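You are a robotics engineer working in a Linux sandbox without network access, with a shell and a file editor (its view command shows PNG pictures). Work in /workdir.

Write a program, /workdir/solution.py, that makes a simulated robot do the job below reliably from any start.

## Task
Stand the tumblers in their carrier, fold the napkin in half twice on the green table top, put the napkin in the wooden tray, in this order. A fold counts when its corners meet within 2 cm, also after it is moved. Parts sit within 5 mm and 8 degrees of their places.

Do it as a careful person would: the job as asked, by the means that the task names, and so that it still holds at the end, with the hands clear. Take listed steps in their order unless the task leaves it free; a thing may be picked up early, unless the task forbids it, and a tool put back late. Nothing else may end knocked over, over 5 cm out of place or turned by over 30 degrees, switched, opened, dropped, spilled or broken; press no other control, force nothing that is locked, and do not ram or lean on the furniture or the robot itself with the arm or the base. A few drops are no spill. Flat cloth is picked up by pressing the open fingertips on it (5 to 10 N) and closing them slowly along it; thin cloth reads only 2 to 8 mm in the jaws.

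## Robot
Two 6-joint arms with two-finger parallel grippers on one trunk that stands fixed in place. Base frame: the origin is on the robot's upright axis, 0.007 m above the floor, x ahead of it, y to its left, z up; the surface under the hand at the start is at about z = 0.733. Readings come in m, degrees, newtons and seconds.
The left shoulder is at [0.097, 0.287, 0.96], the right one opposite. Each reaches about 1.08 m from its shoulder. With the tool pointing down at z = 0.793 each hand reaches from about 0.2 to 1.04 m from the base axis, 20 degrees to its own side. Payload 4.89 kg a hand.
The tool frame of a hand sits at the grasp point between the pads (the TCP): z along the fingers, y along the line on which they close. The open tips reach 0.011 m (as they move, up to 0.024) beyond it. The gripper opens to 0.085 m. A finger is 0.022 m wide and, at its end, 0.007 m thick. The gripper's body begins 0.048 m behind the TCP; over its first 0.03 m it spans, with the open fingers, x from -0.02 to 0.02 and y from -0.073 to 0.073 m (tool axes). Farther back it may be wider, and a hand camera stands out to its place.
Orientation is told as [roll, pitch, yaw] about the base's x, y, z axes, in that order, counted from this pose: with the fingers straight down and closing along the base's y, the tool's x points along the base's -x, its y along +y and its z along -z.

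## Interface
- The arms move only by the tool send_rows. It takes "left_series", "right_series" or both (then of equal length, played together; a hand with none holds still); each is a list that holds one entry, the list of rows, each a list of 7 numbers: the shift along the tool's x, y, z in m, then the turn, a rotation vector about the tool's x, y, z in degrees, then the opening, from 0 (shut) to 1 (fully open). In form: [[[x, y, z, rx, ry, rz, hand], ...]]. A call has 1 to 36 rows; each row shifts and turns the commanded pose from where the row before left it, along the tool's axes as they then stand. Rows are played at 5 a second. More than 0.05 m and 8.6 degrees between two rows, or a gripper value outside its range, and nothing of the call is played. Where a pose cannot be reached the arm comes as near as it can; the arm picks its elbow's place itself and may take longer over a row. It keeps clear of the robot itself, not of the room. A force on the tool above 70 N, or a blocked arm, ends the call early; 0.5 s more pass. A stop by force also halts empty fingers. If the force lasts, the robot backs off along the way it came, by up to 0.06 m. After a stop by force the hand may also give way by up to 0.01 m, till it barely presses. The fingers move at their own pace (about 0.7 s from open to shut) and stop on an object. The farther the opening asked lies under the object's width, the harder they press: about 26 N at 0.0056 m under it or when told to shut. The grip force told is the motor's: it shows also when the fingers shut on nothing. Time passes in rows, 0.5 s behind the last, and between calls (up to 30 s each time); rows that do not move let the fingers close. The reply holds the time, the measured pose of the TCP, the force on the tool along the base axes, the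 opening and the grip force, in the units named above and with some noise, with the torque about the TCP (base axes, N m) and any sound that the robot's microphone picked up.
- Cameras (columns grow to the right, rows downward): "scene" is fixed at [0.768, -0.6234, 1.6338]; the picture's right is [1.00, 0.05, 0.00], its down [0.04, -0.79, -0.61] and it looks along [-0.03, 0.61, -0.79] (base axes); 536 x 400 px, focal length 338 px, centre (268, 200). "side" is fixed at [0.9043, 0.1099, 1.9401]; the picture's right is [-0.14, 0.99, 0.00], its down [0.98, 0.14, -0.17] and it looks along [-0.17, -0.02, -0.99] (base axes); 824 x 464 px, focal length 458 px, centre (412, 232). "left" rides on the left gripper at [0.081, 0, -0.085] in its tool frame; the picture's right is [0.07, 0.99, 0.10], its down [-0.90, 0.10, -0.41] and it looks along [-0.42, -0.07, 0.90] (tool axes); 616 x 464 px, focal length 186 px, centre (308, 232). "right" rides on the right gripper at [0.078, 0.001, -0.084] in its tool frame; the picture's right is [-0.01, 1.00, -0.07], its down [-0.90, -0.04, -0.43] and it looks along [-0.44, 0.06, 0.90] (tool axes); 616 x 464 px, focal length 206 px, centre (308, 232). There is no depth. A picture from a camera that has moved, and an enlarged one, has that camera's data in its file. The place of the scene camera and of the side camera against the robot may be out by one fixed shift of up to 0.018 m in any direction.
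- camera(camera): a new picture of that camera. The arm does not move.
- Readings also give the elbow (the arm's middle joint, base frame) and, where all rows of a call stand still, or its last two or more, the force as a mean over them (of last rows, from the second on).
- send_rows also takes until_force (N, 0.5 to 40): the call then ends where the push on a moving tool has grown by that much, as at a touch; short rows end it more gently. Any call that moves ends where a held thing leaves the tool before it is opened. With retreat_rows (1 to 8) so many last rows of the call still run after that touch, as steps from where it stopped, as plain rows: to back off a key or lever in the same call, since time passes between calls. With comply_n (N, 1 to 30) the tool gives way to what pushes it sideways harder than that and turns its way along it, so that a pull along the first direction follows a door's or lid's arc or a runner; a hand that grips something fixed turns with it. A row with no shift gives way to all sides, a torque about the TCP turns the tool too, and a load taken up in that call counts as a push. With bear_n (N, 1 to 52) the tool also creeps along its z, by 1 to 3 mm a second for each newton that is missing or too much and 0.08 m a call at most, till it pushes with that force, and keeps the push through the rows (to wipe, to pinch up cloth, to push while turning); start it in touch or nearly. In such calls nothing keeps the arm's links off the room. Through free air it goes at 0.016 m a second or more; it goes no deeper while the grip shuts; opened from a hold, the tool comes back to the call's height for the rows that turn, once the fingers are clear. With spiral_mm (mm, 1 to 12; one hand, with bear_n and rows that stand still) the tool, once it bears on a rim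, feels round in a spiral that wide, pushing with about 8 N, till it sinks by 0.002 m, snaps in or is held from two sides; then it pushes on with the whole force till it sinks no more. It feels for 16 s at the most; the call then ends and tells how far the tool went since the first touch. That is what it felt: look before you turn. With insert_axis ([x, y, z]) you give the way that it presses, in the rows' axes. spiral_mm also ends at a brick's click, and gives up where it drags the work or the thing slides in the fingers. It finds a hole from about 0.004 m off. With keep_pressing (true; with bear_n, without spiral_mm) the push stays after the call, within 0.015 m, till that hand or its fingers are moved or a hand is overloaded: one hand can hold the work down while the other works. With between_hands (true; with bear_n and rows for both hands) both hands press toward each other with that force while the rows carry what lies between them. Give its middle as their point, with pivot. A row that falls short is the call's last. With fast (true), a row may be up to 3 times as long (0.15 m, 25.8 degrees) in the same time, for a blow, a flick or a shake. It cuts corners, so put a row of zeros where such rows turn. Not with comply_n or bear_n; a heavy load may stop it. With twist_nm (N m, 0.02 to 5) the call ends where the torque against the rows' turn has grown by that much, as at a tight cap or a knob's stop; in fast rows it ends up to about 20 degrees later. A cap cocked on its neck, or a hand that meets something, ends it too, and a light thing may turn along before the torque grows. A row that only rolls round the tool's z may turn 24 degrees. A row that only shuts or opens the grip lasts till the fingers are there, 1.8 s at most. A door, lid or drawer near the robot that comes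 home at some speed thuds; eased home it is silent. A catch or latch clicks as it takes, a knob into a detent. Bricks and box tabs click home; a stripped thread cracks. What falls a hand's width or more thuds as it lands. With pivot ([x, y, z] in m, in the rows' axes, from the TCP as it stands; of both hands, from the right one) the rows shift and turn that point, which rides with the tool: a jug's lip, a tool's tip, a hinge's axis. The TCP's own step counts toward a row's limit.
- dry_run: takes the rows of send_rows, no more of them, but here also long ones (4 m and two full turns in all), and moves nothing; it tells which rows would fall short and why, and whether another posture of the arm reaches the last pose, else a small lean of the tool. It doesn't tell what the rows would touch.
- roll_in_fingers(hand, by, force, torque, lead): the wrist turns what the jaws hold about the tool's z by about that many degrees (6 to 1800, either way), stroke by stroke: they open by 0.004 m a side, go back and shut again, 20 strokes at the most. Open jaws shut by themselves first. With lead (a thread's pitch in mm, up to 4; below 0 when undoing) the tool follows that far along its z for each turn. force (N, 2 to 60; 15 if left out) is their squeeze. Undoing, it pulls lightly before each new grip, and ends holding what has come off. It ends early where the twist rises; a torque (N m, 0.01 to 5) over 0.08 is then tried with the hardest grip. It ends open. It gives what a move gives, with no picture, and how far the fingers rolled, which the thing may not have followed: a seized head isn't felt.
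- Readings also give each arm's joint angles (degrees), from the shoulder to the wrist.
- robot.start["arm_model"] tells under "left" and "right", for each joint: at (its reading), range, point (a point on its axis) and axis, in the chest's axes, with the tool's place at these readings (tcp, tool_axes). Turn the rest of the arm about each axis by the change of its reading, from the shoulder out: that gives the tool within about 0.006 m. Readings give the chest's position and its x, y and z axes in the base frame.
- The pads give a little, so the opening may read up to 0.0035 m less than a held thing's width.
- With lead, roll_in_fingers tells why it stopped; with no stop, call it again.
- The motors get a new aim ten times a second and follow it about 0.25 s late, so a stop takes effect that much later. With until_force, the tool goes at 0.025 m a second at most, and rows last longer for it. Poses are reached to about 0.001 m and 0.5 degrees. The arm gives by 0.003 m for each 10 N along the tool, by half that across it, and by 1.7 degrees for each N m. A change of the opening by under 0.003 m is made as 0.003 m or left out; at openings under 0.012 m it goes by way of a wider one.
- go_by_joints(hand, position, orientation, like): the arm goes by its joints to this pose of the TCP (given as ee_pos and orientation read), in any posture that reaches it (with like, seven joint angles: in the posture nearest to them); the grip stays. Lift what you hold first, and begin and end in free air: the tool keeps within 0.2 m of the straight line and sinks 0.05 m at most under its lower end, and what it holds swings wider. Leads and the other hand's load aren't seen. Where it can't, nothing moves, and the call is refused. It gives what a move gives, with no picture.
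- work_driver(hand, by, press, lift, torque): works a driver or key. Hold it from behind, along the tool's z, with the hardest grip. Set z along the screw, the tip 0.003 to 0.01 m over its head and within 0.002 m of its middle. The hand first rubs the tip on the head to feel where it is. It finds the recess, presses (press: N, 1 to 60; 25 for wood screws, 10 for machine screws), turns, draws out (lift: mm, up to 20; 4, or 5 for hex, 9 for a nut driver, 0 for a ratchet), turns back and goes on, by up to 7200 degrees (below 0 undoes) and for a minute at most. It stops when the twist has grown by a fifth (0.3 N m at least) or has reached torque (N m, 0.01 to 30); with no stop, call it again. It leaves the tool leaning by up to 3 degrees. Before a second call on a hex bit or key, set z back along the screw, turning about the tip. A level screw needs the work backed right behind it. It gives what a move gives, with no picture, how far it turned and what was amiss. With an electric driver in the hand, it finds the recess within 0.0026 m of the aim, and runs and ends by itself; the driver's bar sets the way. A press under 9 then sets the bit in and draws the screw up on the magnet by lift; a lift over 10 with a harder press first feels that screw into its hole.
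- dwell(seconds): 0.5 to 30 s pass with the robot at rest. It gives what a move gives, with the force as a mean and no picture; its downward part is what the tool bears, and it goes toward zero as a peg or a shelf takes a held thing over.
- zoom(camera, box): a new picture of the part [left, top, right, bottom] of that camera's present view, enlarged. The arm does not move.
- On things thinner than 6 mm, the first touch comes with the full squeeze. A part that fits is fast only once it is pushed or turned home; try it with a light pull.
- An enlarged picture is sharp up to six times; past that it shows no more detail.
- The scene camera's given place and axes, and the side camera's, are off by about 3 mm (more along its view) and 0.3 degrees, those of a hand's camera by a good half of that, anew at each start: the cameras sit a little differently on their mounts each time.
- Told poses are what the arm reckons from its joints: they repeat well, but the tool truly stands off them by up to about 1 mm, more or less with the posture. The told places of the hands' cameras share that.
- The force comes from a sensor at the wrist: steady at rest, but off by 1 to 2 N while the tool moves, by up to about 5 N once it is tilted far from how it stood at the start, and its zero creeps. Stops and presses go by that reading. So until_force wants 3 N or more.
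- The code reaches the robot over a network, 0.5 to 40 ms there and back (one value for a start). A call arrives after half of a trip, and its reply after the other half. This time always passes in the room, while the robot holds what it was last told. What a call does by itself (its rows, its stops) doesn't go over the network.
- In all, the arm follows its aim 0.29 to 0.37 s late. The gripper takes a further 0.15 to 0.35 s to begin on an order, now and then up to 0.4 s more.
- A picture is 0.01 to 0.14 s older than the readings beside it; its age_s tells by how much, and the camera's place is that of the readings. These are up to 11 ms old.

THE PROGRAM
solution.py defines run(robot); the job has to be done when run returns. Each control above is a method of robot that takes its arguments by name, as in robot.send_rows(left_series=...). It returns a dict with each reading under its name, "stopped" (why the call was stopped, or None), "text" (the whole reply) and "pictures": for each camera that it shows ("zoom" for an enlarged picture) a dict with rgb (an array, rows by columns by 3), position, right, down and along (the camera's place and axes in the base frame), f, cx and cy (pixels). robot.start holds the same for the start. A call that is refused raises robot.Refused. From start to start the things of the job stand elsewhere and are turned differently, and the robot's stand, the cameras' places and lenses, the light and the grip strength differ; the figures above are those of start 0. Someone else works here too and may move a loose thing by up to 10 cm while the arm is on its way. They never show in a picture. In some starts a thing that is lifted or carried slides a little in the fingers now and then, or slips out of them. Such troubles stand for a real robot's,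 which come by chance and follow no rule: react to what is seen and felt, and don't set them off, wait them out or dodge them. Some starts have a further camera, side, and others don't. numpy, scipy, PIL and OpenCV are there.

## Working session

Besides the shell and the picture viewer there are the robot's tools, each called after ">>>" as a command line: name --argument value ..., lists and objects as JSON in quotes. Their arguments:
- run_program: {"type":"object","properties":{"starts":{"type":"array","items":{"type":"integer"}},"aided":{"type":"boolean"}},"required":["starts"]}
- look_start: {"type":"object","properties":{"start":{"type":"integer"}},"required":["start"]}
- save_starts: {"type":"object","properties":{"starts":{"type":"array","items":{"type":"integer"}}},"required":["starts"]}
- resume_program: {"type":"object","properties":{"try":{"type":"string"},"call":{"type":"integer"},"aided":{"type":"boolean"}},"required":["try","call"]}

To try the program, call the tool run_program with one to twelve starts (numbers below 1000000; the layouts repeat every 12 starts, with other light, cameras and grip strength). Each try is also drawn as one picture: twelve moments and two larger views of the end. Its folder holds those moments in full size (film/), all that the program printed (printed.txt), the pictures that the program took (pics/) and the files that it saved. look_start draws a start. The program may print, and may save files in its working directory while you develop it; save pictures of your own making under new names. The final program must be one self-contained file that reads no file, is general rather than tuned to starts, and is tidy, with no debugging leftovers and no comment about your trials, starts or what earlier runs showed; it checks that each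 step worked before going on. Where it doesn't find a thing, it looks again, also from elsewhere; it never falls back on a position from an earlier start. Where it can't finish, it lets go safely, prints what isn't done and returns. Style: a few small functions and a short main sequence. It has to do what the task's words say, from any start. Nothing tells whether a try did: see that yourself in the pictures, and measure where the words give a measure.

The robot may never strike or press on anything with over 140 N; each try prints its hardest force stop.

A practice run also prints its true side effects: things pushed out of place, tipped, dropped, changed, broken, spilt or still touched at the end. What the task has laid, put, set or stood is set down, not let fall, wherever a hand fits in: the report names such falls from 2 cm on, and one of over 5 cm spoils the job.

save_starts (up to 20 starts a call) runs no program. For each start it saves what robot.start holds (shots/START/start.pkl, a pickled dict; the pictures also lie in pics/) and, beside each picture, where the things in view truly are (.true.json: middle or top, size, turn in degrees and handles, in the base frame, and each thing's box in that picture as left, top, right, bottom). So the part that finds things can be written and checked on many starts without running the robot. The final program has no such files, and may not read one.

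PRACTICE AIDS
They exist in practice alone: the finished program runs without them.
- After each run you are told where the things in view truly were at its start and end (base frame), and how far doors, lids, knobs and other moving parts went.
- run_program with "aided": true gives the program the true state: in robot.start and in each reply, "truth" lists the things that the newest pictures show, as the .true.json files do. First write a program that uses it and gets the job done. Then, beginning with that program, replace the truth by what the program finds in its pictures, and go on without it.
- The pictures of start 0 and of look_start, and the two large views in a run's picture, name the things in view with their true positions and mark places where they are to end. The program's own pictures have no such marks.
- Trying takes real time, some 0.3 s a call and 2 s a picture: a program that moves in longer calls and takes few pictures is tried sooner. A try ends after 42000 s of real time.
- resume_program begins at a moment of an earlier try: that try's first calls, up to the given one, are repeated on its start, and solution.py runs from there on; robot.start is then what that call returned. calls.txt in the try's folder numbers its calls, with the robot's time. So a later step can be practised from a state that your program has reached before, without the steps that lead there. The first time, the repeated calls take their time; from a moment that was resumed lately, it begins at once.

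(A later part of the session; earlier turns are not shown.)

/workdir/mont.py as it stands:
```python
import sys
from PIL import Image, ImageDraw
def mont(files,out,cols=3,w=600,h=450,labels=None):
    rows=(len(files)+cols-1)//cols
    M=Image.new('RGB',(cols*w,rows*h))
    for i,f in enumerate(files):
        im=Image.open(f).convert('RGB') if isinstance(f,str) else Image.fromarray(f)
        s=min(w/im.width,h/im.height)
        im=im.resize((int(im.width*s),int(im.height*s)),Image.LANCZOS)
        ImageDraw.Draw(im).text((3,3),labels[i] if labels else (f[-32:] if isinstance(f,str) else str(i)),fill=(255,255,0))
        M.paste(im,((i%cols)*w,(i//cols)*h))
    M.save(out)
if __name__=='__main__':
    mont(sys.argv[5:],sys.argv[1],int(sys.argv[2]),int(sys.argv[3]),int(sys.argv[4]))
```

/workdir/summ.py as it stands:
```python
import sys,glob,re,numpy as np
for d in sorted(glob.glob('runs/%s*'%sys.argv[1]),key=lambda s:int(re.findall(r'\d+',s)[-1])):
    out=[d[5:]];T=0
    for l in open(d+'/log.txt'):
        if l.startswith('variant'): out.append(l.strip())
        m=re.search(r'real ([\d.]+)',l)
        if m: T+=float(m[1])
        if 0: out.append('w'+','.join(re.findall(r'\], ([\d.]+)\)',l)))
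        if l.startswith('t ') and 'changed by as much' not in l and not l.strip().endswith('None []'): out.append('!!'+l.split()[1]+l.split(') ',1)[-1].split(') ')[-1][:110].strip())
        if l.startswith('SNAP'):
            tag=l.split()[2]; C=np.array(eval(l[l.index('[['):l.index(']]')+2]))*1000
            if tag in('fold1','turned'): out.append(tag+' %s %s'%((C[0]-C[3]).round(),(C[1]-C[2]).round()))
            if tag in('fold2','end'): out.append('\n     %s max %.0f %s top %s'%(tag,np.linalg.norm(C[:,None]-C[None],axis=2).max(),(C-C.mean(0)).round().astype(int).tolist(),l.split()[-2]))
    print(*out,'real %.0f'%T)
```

>>> run_program --starts '[0,84,24,36,48,60]' --aided true

```text
start 0: the program ran to its end; ended at 21 s after 13 calls; force stops 0; side effects: none; picture: runs/009_start0/film.png
truly, at the start (base frame, m): tumbler carrier middle [0.947, 0.45, 0.79], turned -45.0 degrees; steel tea tumbler middle [0.661, 0.309, 0.767], turned -81.0 degrees; steel tea tumbler middle [0.639, 0.391, 0.767], turned -85.0 degrees; steel tea tumbler middle [0.693, 0.63, 0.767], turned -56.0 degrees; steel tea tumbler middle [0.759, 0.311, 0.767], turned -90.0 degrees; steel tea tumbler middle [0.645, 0.513, 0.767], turned -174.0 degrees; steel tea tumbler middle [0.777, 0.533, 0.767], turned -83.0 degrees; napkin middle [0.823, 0.071, 0.734], its own corners [[0.645, 0.248, 0.733], [0.644, -0.105, 0.733], [1.001, -0.106, 0.733], [1.002, 0.247, 0.733]], 100% lying open; green table top top [0.938, 0.091, 0.733], turned -90.0 degrees; tea tray top [0.808, -0.298, 0.738], turned -103.0 degrees; wooden tray middle [0.808, -0.298, 0.744], turned -103.0 degrees
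truly, at the end (base frame, m): tumbler carrier middle [0.947, 0.45, 0.79], turned -45.0 degrees; steel tea tumbler middle [0.661, 0.309, 0.767], turned -81.0 degrees; steel tea tumbler middle [0.639, 0.391, 0.767], turned -85.0 degrees; steel tea tumbler middle [0.693, 0.63, 0.767], turned -56.0 degrees; steel tea tumbler middle [0.759, 0.311, 0.767], turned -90.0 degrees; steel tea tumbler middle [0.645, 0.513, 0.767], turned -174.0 degrees; steel tea tumbler middle [0.777, 0.533, 0.767], turned -83.0 degrees; napkin middle [0.751, 0.072, 0.734], its own corners [[0.588, 0.251, 0.733], [0.582, -0.103, 0.733], [0.925, -0.102, 0.733], [0.927, 0.243, 0.734]], 94% lying open; green table top top [0.938, 0.091, 0.733], turned -90.0 degrees; tea tray top [0.808, -0.298, 0.738], turned -103.0 degrees; wooden tray middle [0.808, -0.298, 0.744], turned -103.0 degrees
ERR row 1 steps farther than a row can; nothing moved

start 84: the program ran to its end; ended at 67 s after 34 calls; force stops 0; side effects: none; picture: runs/009_start84/film.png
truly, at the start (base frame, m): tumbler carrier middle [0.947, 0.45, 0.79], turned -45.0 degrees; steel tea tumbler middle [0.661, 0.309, 0.767], turned -81.0 degrees; steel tea tumbler middle [0.639, 0.391, 0.767], turned -85.0 degrees; steel tea tumbler middle [0.693, 0.631, 0.767], turned -56.0 degrees; steel tea tumbler middle [0.759, 0.311, 0.767], turned -90.0 degrees; steel tea tumbler middle [0.645, 0.514, 0.767], turned -174.0 degrees; steel tea tumbler middle [0.777, 0.533, 0.767], turned -83.0 degrees; napkin middle [0.823, 0.071, 0.734], its own corners [[0.645, 0.248, 0.733], [0.644, -0.104, 0.733], [1.001, -0.105, 0.733], [1.002, 0.247, 0.733]], 100% lying open; green table top top [0.938, 0.091, 0.733],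 turned -90.0 degrees; tea tray top [0.808, -0.297, 0.738], turned -103.0 degrees
truly, at the end (base frame, m): tumbler carrier middle [0.947, 0.45, 0.79], turned -45.0 degrees; steel tea tumbler middle [0.628, 0.304, 0.767], turned -82.0 degrees; steel tea tumbler middle [0.612, 0.401, 0.767], turned -99.0 degrees; steel tea tumbler middle [0.693, 0.631, 0.767], turned -56.0 degrees; steel tea tumbler middle [0.762, 0.308, 0.767], turned -88.0 degrees; steel tea tumbler middle [0.645, 0.514, 0.767], turned -174.0 degrees; steel tea tumbler middle [0.777, 0.533, 0.767], turned -83.0 degrees; napkin middle [0.703, 0.039, 0.733], its own corners [[0.57, 0.035, 0.633], [0.648, -0.16, 0.733], [0.93, 0.051, 0.733], [0.716, 0.24, 0.733]], 69% lying open; green table top top [0.938, 0.091, 0.733], turned -90.0 degrees; tea tray top [0.808, -0.297, 0.738], turned -103.0 degrees
ERR row 1 steps farther than a row can; nothing moved

start 24: the program ran to its end; ended at 142 s after 64 calls; force stops 0; side effects: none; picture: runs/009_start24/film.png
truly, at the start (base frame, m): tumbler carrier middle [0.947, 0.45, 0.79], turned -45.0 degrees; steel tea tumbler middle [0.661, 0.309, 0.767], turned -81.0 degrees; steel tea tumbler middle [0.639, 0.391, 0.767], turned -85.0 degrees; steel tea tumbler middle [0.693, 0.63, 0.767], turned -56.0 degrees; steel tea tumbler middle [0.759, 0.311, 0.767], turned -90.0 degrees; steel tea tumbler middle [0.645, 0.513, 0.767], turned -174.0 degrees; steel tea tumbler middle [0.777, 0.533, 0.767], turned -83.0 degrees; napkin middle [0.823, 0.071, 0.734], its own corners [[0.645, 0.248, 0.733], [0.644, -0.105, 0.733], [1.001, -0.106, 0.733], [1.002, 0.247, 0.733]], 100% lying open; green table top top [0.938, 0.091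, 0.733], turned -90.0 degrees; tea tray top [0.808, -0.298, 0.738], turned -103.0 degrees; wooden tray middle [0.808, -0.298, 0.744], turned -103.0 degrees
truly, at the end (base frame, m): tumbler carrier middle [0.947, 0.45, 0.79], turned -45.0 degrees; steel tea tumbler middle [0.661, 0.309, 0.767], turned -81.0 degrees; steel tea tumbler middle [0.639, 0.391, 0.767], turned -85.0 degrees; steel tea tumbler middle [0.693, 0.63, 0.767], turned -56.0 degrees; steel tea tumbler middle [0.759, 0.311, 0.767], turned -90.0 degrees; steel tea tumbler middle [0.645, 0.513, 0.767], turned -174.0 degrees; steel tea tumbler middle [0.777, 0.533, 0.767], turned -83.0 degrees; napkin middle [0.778, -0.315, 0.747], its own corners [[0.701, -0.369, 0.757], [0.75, -0.352, 0.74], [0.711, -0.368, 0.738], [0.7, -0.369, 0.755]], 21% lying open; green table top top [0.938, 0.091, 0.733], turned -90.0 degrees; tea tray top [0.808, -0.298, 0.738], turned -103.0 degrees; wooden tray middle [0.808, -0.298, 0.744], turned -103.0 degrees

start 36: the program ran to its end; ended at 72 s after 35 calls; force stops 1, the hardest at 70 N; side effects: tea napkin is still touched; picture: runs/009_start36/film.png
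truly, at the start (base frame, m): tumbler carrier middle [0.947, 0.45, 0.79], turned -45.0 degrees; steel tea tumbler middle [0.661, 0.309, 0.767], turned -81.0 degrees; steel tea tumbler middle [0.639, 0.391, 0.767], turned -85.0 degrees; steel tea tumbler middle [0.693, 0.63, 0.767], turned -56.0 degrees; steel tea tumbler middle [0.759, 0.311, 0.767], turned -90.0 degrees; steel tea tumbler middle [0.645, 0.513, 0.767], turned -174.0 degrees; steel tea tumbler middle [0.777, 0.533, 0.767], turned -83.0 degrees; napkin middle [0.823, 0.071, 0.734], its own corners [[0.645, 0.248, 0.733], [0.644, -0.105, 0.733], [1.001, -0.106, 0.733], [1.002, 0.247, 0.733]], 100% lying open; green table top top [0.938, 0.091, 0.733], turned -90.0 degrees; tea tray top [0.808, -0.298, 0.738], turned -103.0 degrees; wooden tray middle [0.808, -0.298, 0.744], turned -103.0 degrees
truly, at the end (base frame, m): tumbler carrier middle [0.947, 0.45, 0.79], turned -45.0 degrees; steel tea tumbler middle [0.661, 0.309, 0.767], turned -81.0 degrees; steel tea tumbler middle [0.639, 0.391, 0.767], turned -85.0 degrees; steel tea tumbler middle [0.693, 0.63, 0.767], turned -56.0 degrees; steel tea tumbler middle [0.759, 0.311, 0.767], turned -90.0 degrees; steel tea tumbler middle [0.645, 0.513, 0.767], turned -174.0 degrees; steel tea tumbler middle [0.777, 0.533, 0.767], turned -83.0 degrees; napkin middle [0.741, 0.069, 0.735], its own corners [[0.564, -0.012, 0.75], [0.916, -0.019, 0.734], [0.917, -0.017, 0.733], [0.567, -0.013, 0.747]], 51% lying open; green table top top [0.938, 0.091, 0.733], turned -90.0 degrees; tea tray top [0.808, -0.298, 0.738], turned -103.0 degrees; wooden tray middle [0.808, -0.298, 0.744], turned -103.0 degrees
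ERR row 1 steps farther than a row can; nothing moved

start 48: the program ran to its end; ended at 140 s after 65 calls; force stops 0; side effects: none; picture: runs/009_start48/film.png
truly, at the start (base frame, m): tumbler carrier middle [0.947, 0.45, 0.79], turned -45.0 degrees; steel tea tumbler middle [0.661, 0.309, 0.767], turned -81.0 degrees; steel tea tumbler middle [0.639, 0.391, 0.767], turned -85.0 degrees; steel tea tumbler middle [0.693, 0.631, 0.767], turned -56.0 degrees; steel tea tumbler middle [0.759, 0.311, 0.767], turned -90.0 degrees; steel tea tumbler middle [0.645, 0.514, 0.767], turned -174.0 degrees; steel tea tumbler middle [0.777, 0.533, 0.767], turned -83.0 degrees; napkin middle [0.823, 0.071, 0.734], its own corners [[0.645, 0.248, 0.733], [0.644, -0.104, 0.733], [1.001, -0.105, 0.733], [1.002, 0.247, 0.733]], 100% lying open; green table top top [0.938, 0.091, 0.733], turned -90.0 degrees; tea tray top [0.808, -0.297, 0.738], turned -103.0 degrees; wooden tray middle [0.808, -0.297, 0.744], turned -103.0 degrees
truly, at the end (base frame, m): tumbler carrier middle [0.947, 0.45, 0.79], turned -45.0 degrees; steel tea tumbler middle [0.661, 0.309, 0.767], turned -81.0 degrees; steel tea tumbler middle [0.639, 0.391, 0.767], turned -85.0 degrees; steel tea tumbler middle [0.693, 0.631, 0.767], turned -56.0 degrees; steel tea tumbler middle [0.759, 0.311, 0.767], turned -90.0 degrees; steel tea tumbler middle [0.645, 0.514, 0.767], turned -174.0 degrees; steel tea tumbler middle [0.777, 0.533, 0.767], turned -83.0 degrees; napkin middle [0.808, -0.282, 0.741], its own corners [[0.866, -0.381, 0.741], [0.865, -0.389, 0.738], [0.865, -0.393, 0.739], [0.866, -0.383, 0.74]], 27% lying open; green table top top [0.938, 0.091, 0.733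], turned -90.0 degrees; tea tray top [0.808, -0.297, 0.738], turned -103.0 degrees; wooden tray middle [0.808, -0.297, 0.744], turned -103.0 degrees

start 60: the program ran to its end; ended at 144 s after 64 calls; force stops 0; side effects: none; picture: runs/009_start60/film.png
truly, at the start (base frame, m): tumbler carrier middle [0.947, 0.45, 0.79], turned -45.0 degrees; steel tea tumbler middle [0.661, 0.309, 0.767], turned -81.0 degrees; steel tea tumbler middle [0.639, 0.391, 0.767], turned -85.0 degrees; steel tea tumbler middle [0.693, 0.631, 0.767], turned -56.0 degrees; steel tea tumbler middle [0.759, 0.311, 0.767], turned -90.0 degrees; steel tea tumbler middle [0.645, 0.514, 0.767], turned -174.0 degrees; steel tea tumbler middle [0.777, 0.533, 0.767], turned -83.0 degrees; napkin middle [0.823, 0.071, 0.734], its own corners [[0.645, 0.248, 0.733], [0.644, -0.104, 0.733], [1.001, -0.105, 0.733], [1.002, 0.247, 0.733]], 100% lying open; green table top top [0.938, 0.091, 0.733], turned -90.0 degrees; tea tray top [0.808, -0.297, 0.738], turned -103.0 degrees
truly, at the end (base frame, m): tumbler carrier middle [0.947, 0.45, 0.79], turned -45.0 degrees; steel tea tumbler middle [0.661, 0.309, 0.767], turned -81.0 degrees; steel tea tumbler middle [0.639, 0.391, 0.767], turned -85.0 degrees; steel tea tumbler middle [0.693, 0.631, 0.767], turned -56.0 degrees; steel tea tumbler middle [0.759, 0.311, 0.767], turned -90.0 degrees; steel tea tumbler middle [0.645, 0.514, 0.767], turned -174.0 degrees; steel tea tumbler middle [0.777, 0.533, 0.767], turned -83.0 degrees; napkin middle [0.797, -0.297, 0.743], its own corners [[0.704, -0.362, 0.74], [0.71, -0.375, 0.738], [0.694, -0.352, 0.738], [0.705, -0.37, 0.739]], 27% lying open; green table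 top top [0.938, 0.091, 0.733], turned -90.0 degrees; tea tray top [0.808, -0.297, 0.738], turned -103.0 degrees; wooden tray middle [0.808, -0.297, 0.744], turned -103.0 degrees
```

```bash
cd /workdir; N=$(ls runs | tail -1 | cut -c1-3); python3 summ.py $N;  python3 mont.py v/a.png 6 320 220 $(ls runs/${N}_start*/d0[345689]*.jpg)
```

```text
009_start0 variant 0 !!21.2stopped in row 3 (left hand): the held thing left the tool; the commanded pose is now the measured one ['stopp real 24
009_start24 variant 2 fold1 [0. 1. 1.] [0. 1. 1.] turned [-1.  0.  1.] [-1.  0.  1.] 
     fold2 max 82 [[3, 0, 10], [34, 16, 0], [-39, -16, -18], [2, 0, 10]] top 0.751 
     fold2 max 78 [[-11, -2, 16], [28, -14, 16], [-7, 16, -47], [-11, -1, 15]] top 0.751 
     end max 55 [[-14, -4, 10], [34, 12, -8], [-4, -4, -10], [-16, -4, 8]] top 0.774 real 327
009_start36 variant 0 fold1 [2. 4. 1.] [-2. -1.  1.] turned [-3.  2.  1.] [ 0. -1.  1.] !!71.7stopped in row 3 (right hand): the force on the tool passed its limit at 70 N (the readings are from after the real 135
009_start48 variant 1 fold1 [5. 1. 1.] [6. 0. 1.] turned [-1.  5.  1.] [0. 6. 1.] 
     fold2 max 6 [[0, 2, 2], [2, -1, -2], [-4, 1, 0], [1, -2, 0]] top 0.748 
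     fold2 max 6 [[0, 2, 2], [2, -1, -2], [-4, 0, -2], [2, -2, 0]] top 0.748 !!130.8None ['right hand out of reach, approached as far as the arm can: row 10 (row 10: joint 6 at its end (1 is at !!132.4None ['right hand out of reach, approached as far as the arm can: row 1 (row 1: joint 6 at its end (1 is at th !!134.4None ['right hand out of reach, approached as far as the arm can: row 2 (row 2: joint 6 at its end (1 is at th 
     end max 12 [[0, 6, 2], [0, -2, -2], [0, -6, 0], [0, 4, 0]] top 0.755 real 280
009_start60 variant 2 fold1 [ 1.  4. 18.] [-5. -1. 24.] turned [-2. 11.  1.] [ 1. 11.  3.] 
     fold2 max 29 [[-1, 3, 2], [10, -8, -1], [-11, 12, -3], [3, -6, 1]] top 0.758 !!108.9stopped in row 2 (right hand): the held thing left the tool; the commanded pose is now the measured one ['stop 
     fold2 max 29 [[1, 2, 3], [2, -13, -1], [0, 16, -3], [-3, -6, 1]] top 0.758 
     end max 28 [[1, 3, 1], [7, -10, -1], [-9, 13, -1], [2, -5, 0]] top 0.766 real 311
009_start84 variant 1 !!34.8stopped in row 21 (left hand): the arm was blocked (forearm on something outside); the commanded pose is now t !!35.8stopped in row 2 (left hand): the arm was blocked (forearm on something outside); the commanded pose is now th !!36.6None ['the left forearm leant on something, up to 11 N', 'hardest press of base, trunk or arm so far: 75 N', ' !!38.2stopped in row 6 (left hand): the arm was blocked (forearm on something outside); the commanded pose is now th !!39.2None ['the left forearm leant on something, up to 9 N', 'hardest press of base, trunk or arm so far: 76 N', 's !!42.4None ['hardest press of base, trunk or arm so far: 76 N', 'stops so far: 3'] !!45.6None ['hardest press of base, trunk or arm so far: 76 N', 'stops so far: 3'] fold1 [-356.   11.    0.] [-355.   -6.    0.] !!48.6None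 ['hardest press of base, trunk or arm so far: 76 N', 'stops so far: 3'] !!50.2None ['hardest press of base, trunk or arm so far: 76 N', 'stops so far: 3'] !!51.4None ['hardest press of base, trunk or arm so far: 76 N', 'stops so far: 3'] !!56.2None ['hardest press of base, trunk or arm so far: 76 N', 'stops so far: 3'] !!57.2None ['hardest press of base, trunk or arm so far: 76 N', 'stops so far: 3'] !!59.8None ['hardest press of base, trunk or arm so far: 76 N', 'stops so far: 3'] turned [-146. -205. -100.] [-282. -211.    0.] !!63.3None ["left hand out of reach, approached as far as the arm can: row 14 (row 14: the arm would meet the robot' !!64.1None ["left hand out of reach, approached as far as the arm can: row 1 (row 1: the arm would meet the robot's !!64.9None ["left hand out of reach, approached as far as the arm can: row 1 (row 1: the arm would meet the robot's !!67.1None ['hardest press of base, trunk or arm so far: 76 N', 'stops so far: 3'] real 72
```

View /workdir/v/a.png

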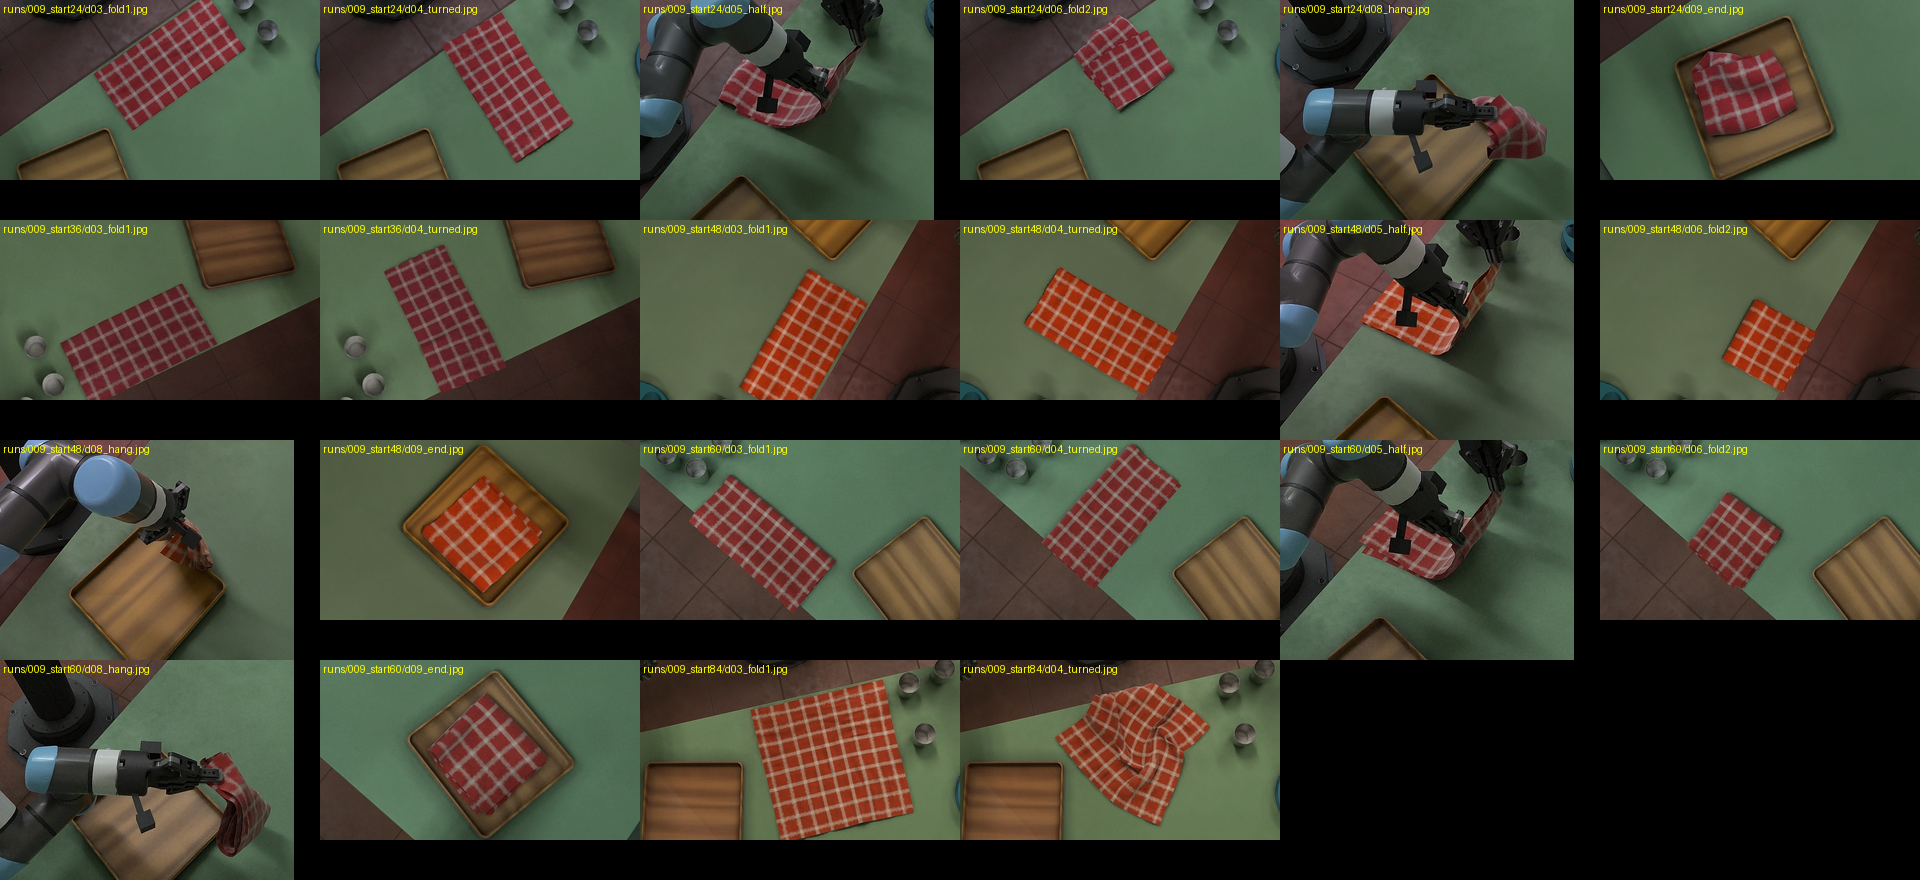

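```bash
cd /workdir
grep -v SNAP runs/009_start0/log.txt | tail -9 | cut -c1-260; grep SNAP runs/009_start0/log.txt; echo; tail -n4 runs/009_start36/log.txt | cut -c1-330; echo; grep -m1 -B3 blocked runs/009_start84/log.txt | cut -c1-700; python3 -c "
import pickle,glob
for s in [84,0,24,36,48,60,5,6,7,10,12,13,16,17,19]:
    d=pickle.load(open(f'shots/{s}/start.pkl','rb'))['pictures']; print(s,d['scene']['position'],d['side']['position'])
"; for s in 24 48 60; do grep "^t " runs/009_start$s/log.txt | grep "left.*right" | grep -v "0.04[0-9]*)" | cut -c1-170; done; python3 mont.py v/a.png 3 536 400 runs/009_start84/film/0[4567]* runs/009_start0/d01* runs/009_start0/film/11*
```

```text
    s.last=s.r.send_rows(**a,**kw)
           ~~~~~~~~~~~~~^^^^^^^^^^
           ~~~~~~~~~~~~^^
Refused: row 1 steps farther than a row can; nothing moved

SNAP 1 slid [[0.588, 0.251, 0.733], [0.582, -0.103, 0.733], [0.925, -0.102, 0.733], [0.927, 0.243, 0.734]] 0.75 0.94

Refused: row 1 steps farther than a row can; nothing moved


t 25.3 real 5.2 {} ('left', [0.5454, 0.231, 1.1118], [0.9, -0.5, 1.0], 0.0) ('right', [0.5441, -0.0854, 1.1113], [-0.7, 0.6, 0.5], 0.0) None []
t 29.3 real 4.4 {} ('left', [0.7938, 0.2283, 0.909], [1.6, -1.1, 0.9], 0.0) ('right', [0.7936, -0.0854, 0.9082], [-0.7, 0.8, 0.8], 0.0) None []
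SNAP 2 half [[0.586, 0.253, 0.733], [0.585, -0.105, 0.733], [0.94, -0.099, 0.733], [0.942, 0.242, 0.733]] 0.741 0.98
t 34.8 real 5.4 {} ('left', [0.9472, 0.2393, 0.8074], [1.0, 0.0, 0.4], 0.0) ('right', [0.9375, -0.0857, 0.778], [-1.0, 1.0, 0.9], 0.0) stopped in row 21 (left hand): the arm was blocked (forearm on something outside); the commanded pose is now the measured one ['the left forearm leant on something, up to 77 N', 'hardest press of base, trunk or arm so far: 75 N', 'stops so far: 1', 'stopped in row 21 (left hand): the arm was blocked (forearm on something outside); the commanded pose is now the measured one']
84 [0.8839 0.7806 1.6954] [0.8991 0.0572 1.939 ]
0 [ 0.768  -0.6234  1.6338] [0.9043 0.1099 1.9401]
24 [ 1.0382 -0.4495  1.7445] [0.9005 0.0079 2.2876]
36 [ 1.0814 -0.4044  1.7524] [0.6103 0.3415 1.9008]
48 [ 1.0531 -0.5334  1.6737] [0.7032 0.1917 1.937 ]
60 [ 1.0864 -0.4977  1.6934] [ 0.5298 -0.1103  1.883 ]
5 [0.8857 0.6124 1.6944] [ 0.9632 -0.2052  1.9596]
6 [0.9468 0.6434 1.7586] [ 0.9423 -0.5328  2.2292]
7 [1.1732 0.5773 1.6639] [ 0.9159 -0.1429  1.9654]
10 [0.8422 0.7212 1.7368] [ 0.9534 -0.174   1.9237]
12 [0.6817 0.9186 1.5457] [ 1.0493 -0.0742  1.8972]
13 [0.9533 1.6484 2.0386] [1.119  0.0696 1.9484]
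16 [0.8361 0.8581 1.6031] [ 0.9521 -0.256   1.8431]
17 [0.9077 1.0686 1.6898] [ 1.0491 -0.1821  1.9395]
19 [1.0705 0.6097 1.6792] [ 0.7151 -0.433   1.9073]
t 20.5 real 5.3 {} ('left', [0.5586, 0.2288, 0.7462], [-6.5, 3.8, 1.2], 0.0017) ('right', [0.5569, -0.0857, 0.7437], [-16.0, -1.6, 1.7], 0.0036) None []
t 25.1 real 17.4 {} ('left', [0.5468, 0.2299, 1.1103], [-0.3, 2.6, -0.6], 0.0017) ('right', [0.547, -0.0856, 1.1129], [0.1, -0.4, 0.8], 0.0017) None []
t 29.2 real 14.6 {} ('left', [0.7928, 0.2288, 0.908], [-0.5, 1.5, -0.3], 0.0017) ('right', [0.7932, -0.087, 0.9086], [-0.6, 0.8, 0.7], 0.0017) None []
t 34.3 real 19.5 {} ('left', [0.584, 0.2287, 0.7601], [0.8, 3.1, -0.5], 0.0017) ('right', [0.5831, -0.0866, 0.7613], [-0.6, 0.0, 1.9], 0.0017) None []
t 35.8 real 5.8 {} ('left', [0.5832, 0.2296, 0.7607], [0.8, 4.3, -0.5], 0.0106) ('right', [0.583, -0.0866, 0.7612], [-1.5, -0.2, 1.3], 0.0109) None []
t 36.6 real 2.6 {} ('left', [0.5832, 0.2296, 0.7607], [0.9, 4.0, -1.0], 0.0106) ('right', [0.583, -0.0866, 0.7613], [-1.9, -0.5, 1.2], 0.0109) None []
t 38.5 real 3.6 {} ('left', [0.5387, 0.2294, 0.7723], [0.8, 3.8, -1.2], 0.0106) ('right', [0.5385, -0.0863, 0.7721], [-1.5, 0.1, 1.1], 0.0109) None []
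t 39.6 real 0.8 {} ('left', [0.538, 0.2297, 0.8521], [0.5, 4.0, -1.2], 0.0106) ('right', [0.5385, -0.0856, 0.852], [-0.9, -1.0, 1.2], 0.0109) None []
t 72.1 real 5.9 {} ('left', [0.5559, 0.1564, 0.7439], [-12.8, 5.7, -1.0], 0.0013) ('right', [0.5551, 0.006, 0.7452], [-13.4, -0.7, 1.8], 0.0023) None []
t 76.7 real 18.0 {} ('left', [0.5434, 0.1558, 1.1093], [1.2, 1.6, 0.6], 0.0003) ('right', [0.5463, 0.0084, 1.1076], [0.1, -1.0, 1.4], 0.002) None []
t 80.8 real 14.2 {} ('left', [0.7941, 0.157, 0.9081], [-0.7, 2.0, 0.9], 0.0003) ('right', [0.7949, 0.0053, 0.9088], [-0.1, -0.5, 1.0], 0.002) None []
t 85.7 real 19.9 {} ('left', [0.6154, 0.1425, 0.7586], [0.6, 3.5, 0.4], 0.0003) ('right', [0.6159, -0.0086, 0.7591], [-0.6, -0.3, 1.9], 0.002) None []
t 87.2 real 5.9 {} ('left', [0.6161, 0.1417, 0.7615], [1.3, 3.7, 0.3], 0.0106) ('right', [0.616, -0.0084, 0.7615], [-1.0, -0.8, 1.8], 0.0099) None []
t 88.0 real 3.8 {} ('left', [0.6161, 0.1417, 0.7615], [1.6, 4.3, 0.3], 0.0106) ('right', [0.616, -0.0084, 0.7615], [-1.3, -1.3, 2.0], 0.0099) None []
t 89.9 real 5.6 {} ('left', [0.5717, 0.1415, 0.7716], [0.6, 3.5, -0.2], 0.0106) ('right', [0.5704, -0.0093, 0.7716], [-1.2, -0.3, 1.4], 0.0099) None []
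t 90.9 real 1.1 {} ('left', [0.5709, 0.142, 0.8512], [0.8, 4.2, 0.3], 0.0106) ('right', [0.5706, -0.0092, 0.8517], [-0.7, -0.8, 1.7], 0.0099) None []
t 20.9 real 6.0 {} ('left', [0.5583, 0.2298, 0.7434], [-8.8, -1.0, -0.2], 0.0026) ('right', [0.5568, -0.0858, 0.743], [-13.4, -2.8, -1.6], 0.0023) None []
t 25.7 real 16.2 {} ('left', [0.544, 0.231, 1.1128], [-0.3, -1.1, -0.3], 0.0017) ('right', [0.5443, -0.0872, 1.1143], [-0.1, -0.6, -0.6], 0.0017) None []
t 29.8 real 13.5 {} ('left', [0.7934, 0.2294, 0.9069], [-0.3, -0.1, 0.0], 0.0017) ('right', [0.7936, -0.0851, 0.9077], [-0.5, -0.6, -0.6], 0.0017) None []
t 34.9 real 17.3 {} ('left', [0.5843, 0.2293, 0.7602], [-0.2, -1.4, 0.3], 0.0017) ('right', [0.5844, -0.085, 0.7603], [0.3, -1.9, -0.6], 0.0017) None []
t 36.5 real 5.0 {} ('left', [0.5846, 0.2305, 0.7609], [-0.2, -1.1, 0.1], 0.0109) ('right', [0.5842, -0.0851, 0.7618], [-0.3, -1.6, -0.6], 0.0109) None []
t 37.3 real 2.8 {} ('left', [0.5846, 0.2305, 0.7609], [-0.1, -1.2, 0.3], 0.0109) ('right', [0.5842, -0.0851, 0.7618], [-0.3, -1.6, -0.7], 0.0109) None []
t 39.2 real 2.9 {} ('left', [0.5391, 0.2308, 0.7727], [0.3, -1.2, 0.1], 0.0109) ('right', [0.5393, -0.0864, 0.7717], [0.2, -1.4, -0.1], 0.0109) None []
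t 40.3 real 0.8 {} ('left', [0.5389, 0.2303, 0.8521], [-0.5, -1.5, -0.6], 0.0109) ('right', [0.539, -0.0866, 0.8517], [0.5, -1.3, -0.8], 0.0109) None []
t 71.8 real 5.9 {} ('left', [0.556, 0.1443, 0.7447], [-12.6, -0.9, -3.4], 0.0023) ('right', [0.5551, -0.0065, 0.744], [-13.2, -2.8, -3.4], 0.0023) None []
t 76.5 real 18.8 {} ('left', [0.5455, 0.1424, 1.1093], [-0.7, -0.8, -0.3], 0.002) ('right', [0.5469, -0.0062, 1.1094], [-0.2, -0.4, -0.7], 0.002) None []
t 80.6 real 16.8 {} ('left', [0.794, 0.1443, 0.9072], [-0.9, -1.0, 0.0], 0.002) ('right', [0.7933, -0.0068, 0.9068], [-0.3, -0.1, -0.9], 0.002) None []
t 85.7 real 21.7 {} ('left', [0.5723, 0.1401, 0.7601], [-0.2, -1.5, 0.1], 0.002) ('right', [0.5722, -0.0109, 0.7586], [0.4, -0.6, -0.6], 0.002) None []
t 87.2 real 5.6 {} ('left', [0.5715, 0.1395, 0.7611], [-0.3, -1.5, -0.4], 0.0099) ('right', [0.5722, -0.0109, 0.7616], [0.8, -0.9, -1.3], 0.0099) None []
t 88.1 real 2.5 {} ('left', [0.5716, 0.1395, 0.7611], [-0.5, -1.2, -0.2], 0.0099) ('right', [0.5721, -0.0109, 0.7615], [0.6, -0.9, -1.3], 0.0099) None []
t 90.0 real 3.6 {} ('left', [0.5276, 0.1384, 0.7715], [-0.6, -1.2, -0.3], 0.0099) ('right', [0.5268, -0.0115, 0.7709], [0.3, -0.8, -0.3], 0.0099) None []
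t 91.1 real 0.7 {} ('left', [0.5264, 0.1387, 0.8509], [-0.9, -1.3, -0.4], 0.0099) ('right', [0.5265, -0.0115, 0.851], [-0.2, -0.6, -1.2], 0.0099) None []
t 22.2 real 6.3 {} ('left', [0.5579, 0.2299, 0.7445], [-8.1, -1.5, 0.3], 0.0015) ('right', [0.5564, -0.0858, 0.7446], [-13.9, -0.1, -4.1], 0.0015) None []
t 26.9 real 18.0 {} ('left', [0.5452, 0.232, 1.1125], [1.5, -0.7, -0.1], 0.0015) ('right', [0.545, -0.0864, 1.1126], [0.8, 0.6, 0.1], 0.0015) None []
t 31.0 real 15.0 {} ('left', [0.7939, 0.2298, 0.9086], [0.8, 0.1, 0.6], 0.0015) ('right', [0.794, -0.0846, 0.9081], [0.2, 0.3, 0.8], 0.0015) None []
t 36.3 real 18.3 {} ('left', [0.5534, 0.2309, 0.7599], [1.2, -1.6, 0.6], 0.0015) ('right', [0.5527, -0.0863, 0.7597], [0.3, 0.9, 0.9], 0.0015) None []
t 37.9 real 4.3 {} ('left', [0.5543, 0.2295, 0.762], [1.1, -1.3, 0.7], 0.0103) ('right', [0.5544, -0.0868, 0.7618], [0.6, 0.5, 0.4], 0.0103) None []
t 38.8 real 2.4 {} ('left', [0.5543, 0.2295, 0.762], [1.0, -1.4, 0.4], 0.0103) ('right', [0.5543, -0.0869, 0.7617], [0.2, 0.5, 0.4], 0.0103) None []
t 40.7 real 4.3 {} ('left', [0.5087, 0.2293, 0.7714], [1.5, -0.8, 1.1], 0.0103) ('right', [0.5092, -0.086, 0.7722], [0.4, 0.5, 0.5], 0.0103) None []
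t 41.8 real 0.7 {} ('left', [0.5081, 0.2296, 0.8512], [1.2, -1.0, 0.6], 0.0103) ('right', [0.5086, -0.0862, 0.8513], [0.1, 0.5, 0.6], 0.0103) None []
t 72.0 real 7.4 {} ('left', [0.5556, 0.1364, 0.7448], [-9.8, -0.5, -0.8], 0.0019) ('right', [0.5549, -0.015, 0.7442], [-13.4, -0.5, -0.5], 0.0019) None []
t 76.7 real 19.6 {} ('left', [0.5463, 0.1347, 1.108], [0.6, -0.5, -1.3], 0.0019) ('right', [0.5476, -0.0147, 1.1096], [-0.1, 0.2, 0.3], 0.0019) None []
t 80.8 real 17.3 {} ('left', [0.7943, 0.1367, 0.908], [1.2, -0.7, -0.2], 0.0019) ('right', [0.7949, -0.0145, 0.9078], [-0.2, 0.7, 0.4], 0.0019) None []
t 85.9 real 20.5 {} ('left', [0.574, 0.1228, 0.7607], [1.0, -1.2, -0.4], 0.0019) ('right', [0.5739, -0.0282, 0.7605], [-0.3, 0.7, 0.8], 0.0019) None []
t 87.5 real 6.3 {} ('left', [0.5754, 0.1227, 0.7609], [0.9, -1.0, -0.3], 0.0099) ('right', [0.5759, -0.028, 0.7608], [-0.7, 0.6, 0.8], 0.0099) None []
t 88.4 real 2.7 {} ('left', [0.5754, 0.1227, 0.7609], [1.0, -1.0, -0.4], 0.0099) ('right', [0.5759, -0.0281, 0.7608], [-0.6, 0.5, 0.8], 0.0099) None []
t 90.2 real 3.9 {} ('left', [0.5309, 0.1226, 0.7712], [1.3, -1.5, -0.8], 0.0099) ('right', [0.5306, -0.0276, 0.7716], [-0.1, 0.7, 0.6], 0.0099) None []
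t 91.3 real 0.8 {} ('left', [0.5297, 0.1224, 0.8512], [1.3, -1.9, -0.7], 0.0099) ('right', [0.5307, -0.0274, 0.8506], [-0.4, 0.5, 0.5], 0.0099) None []
t 108.9 real 2.6 {} ('right', [0.6725, 0.0391, 0.8226], [0.2, -0.6, -0.3], 0.0752) stopped in row 2 (right hand): the held thing left the tool; the commanded pose is now 
```

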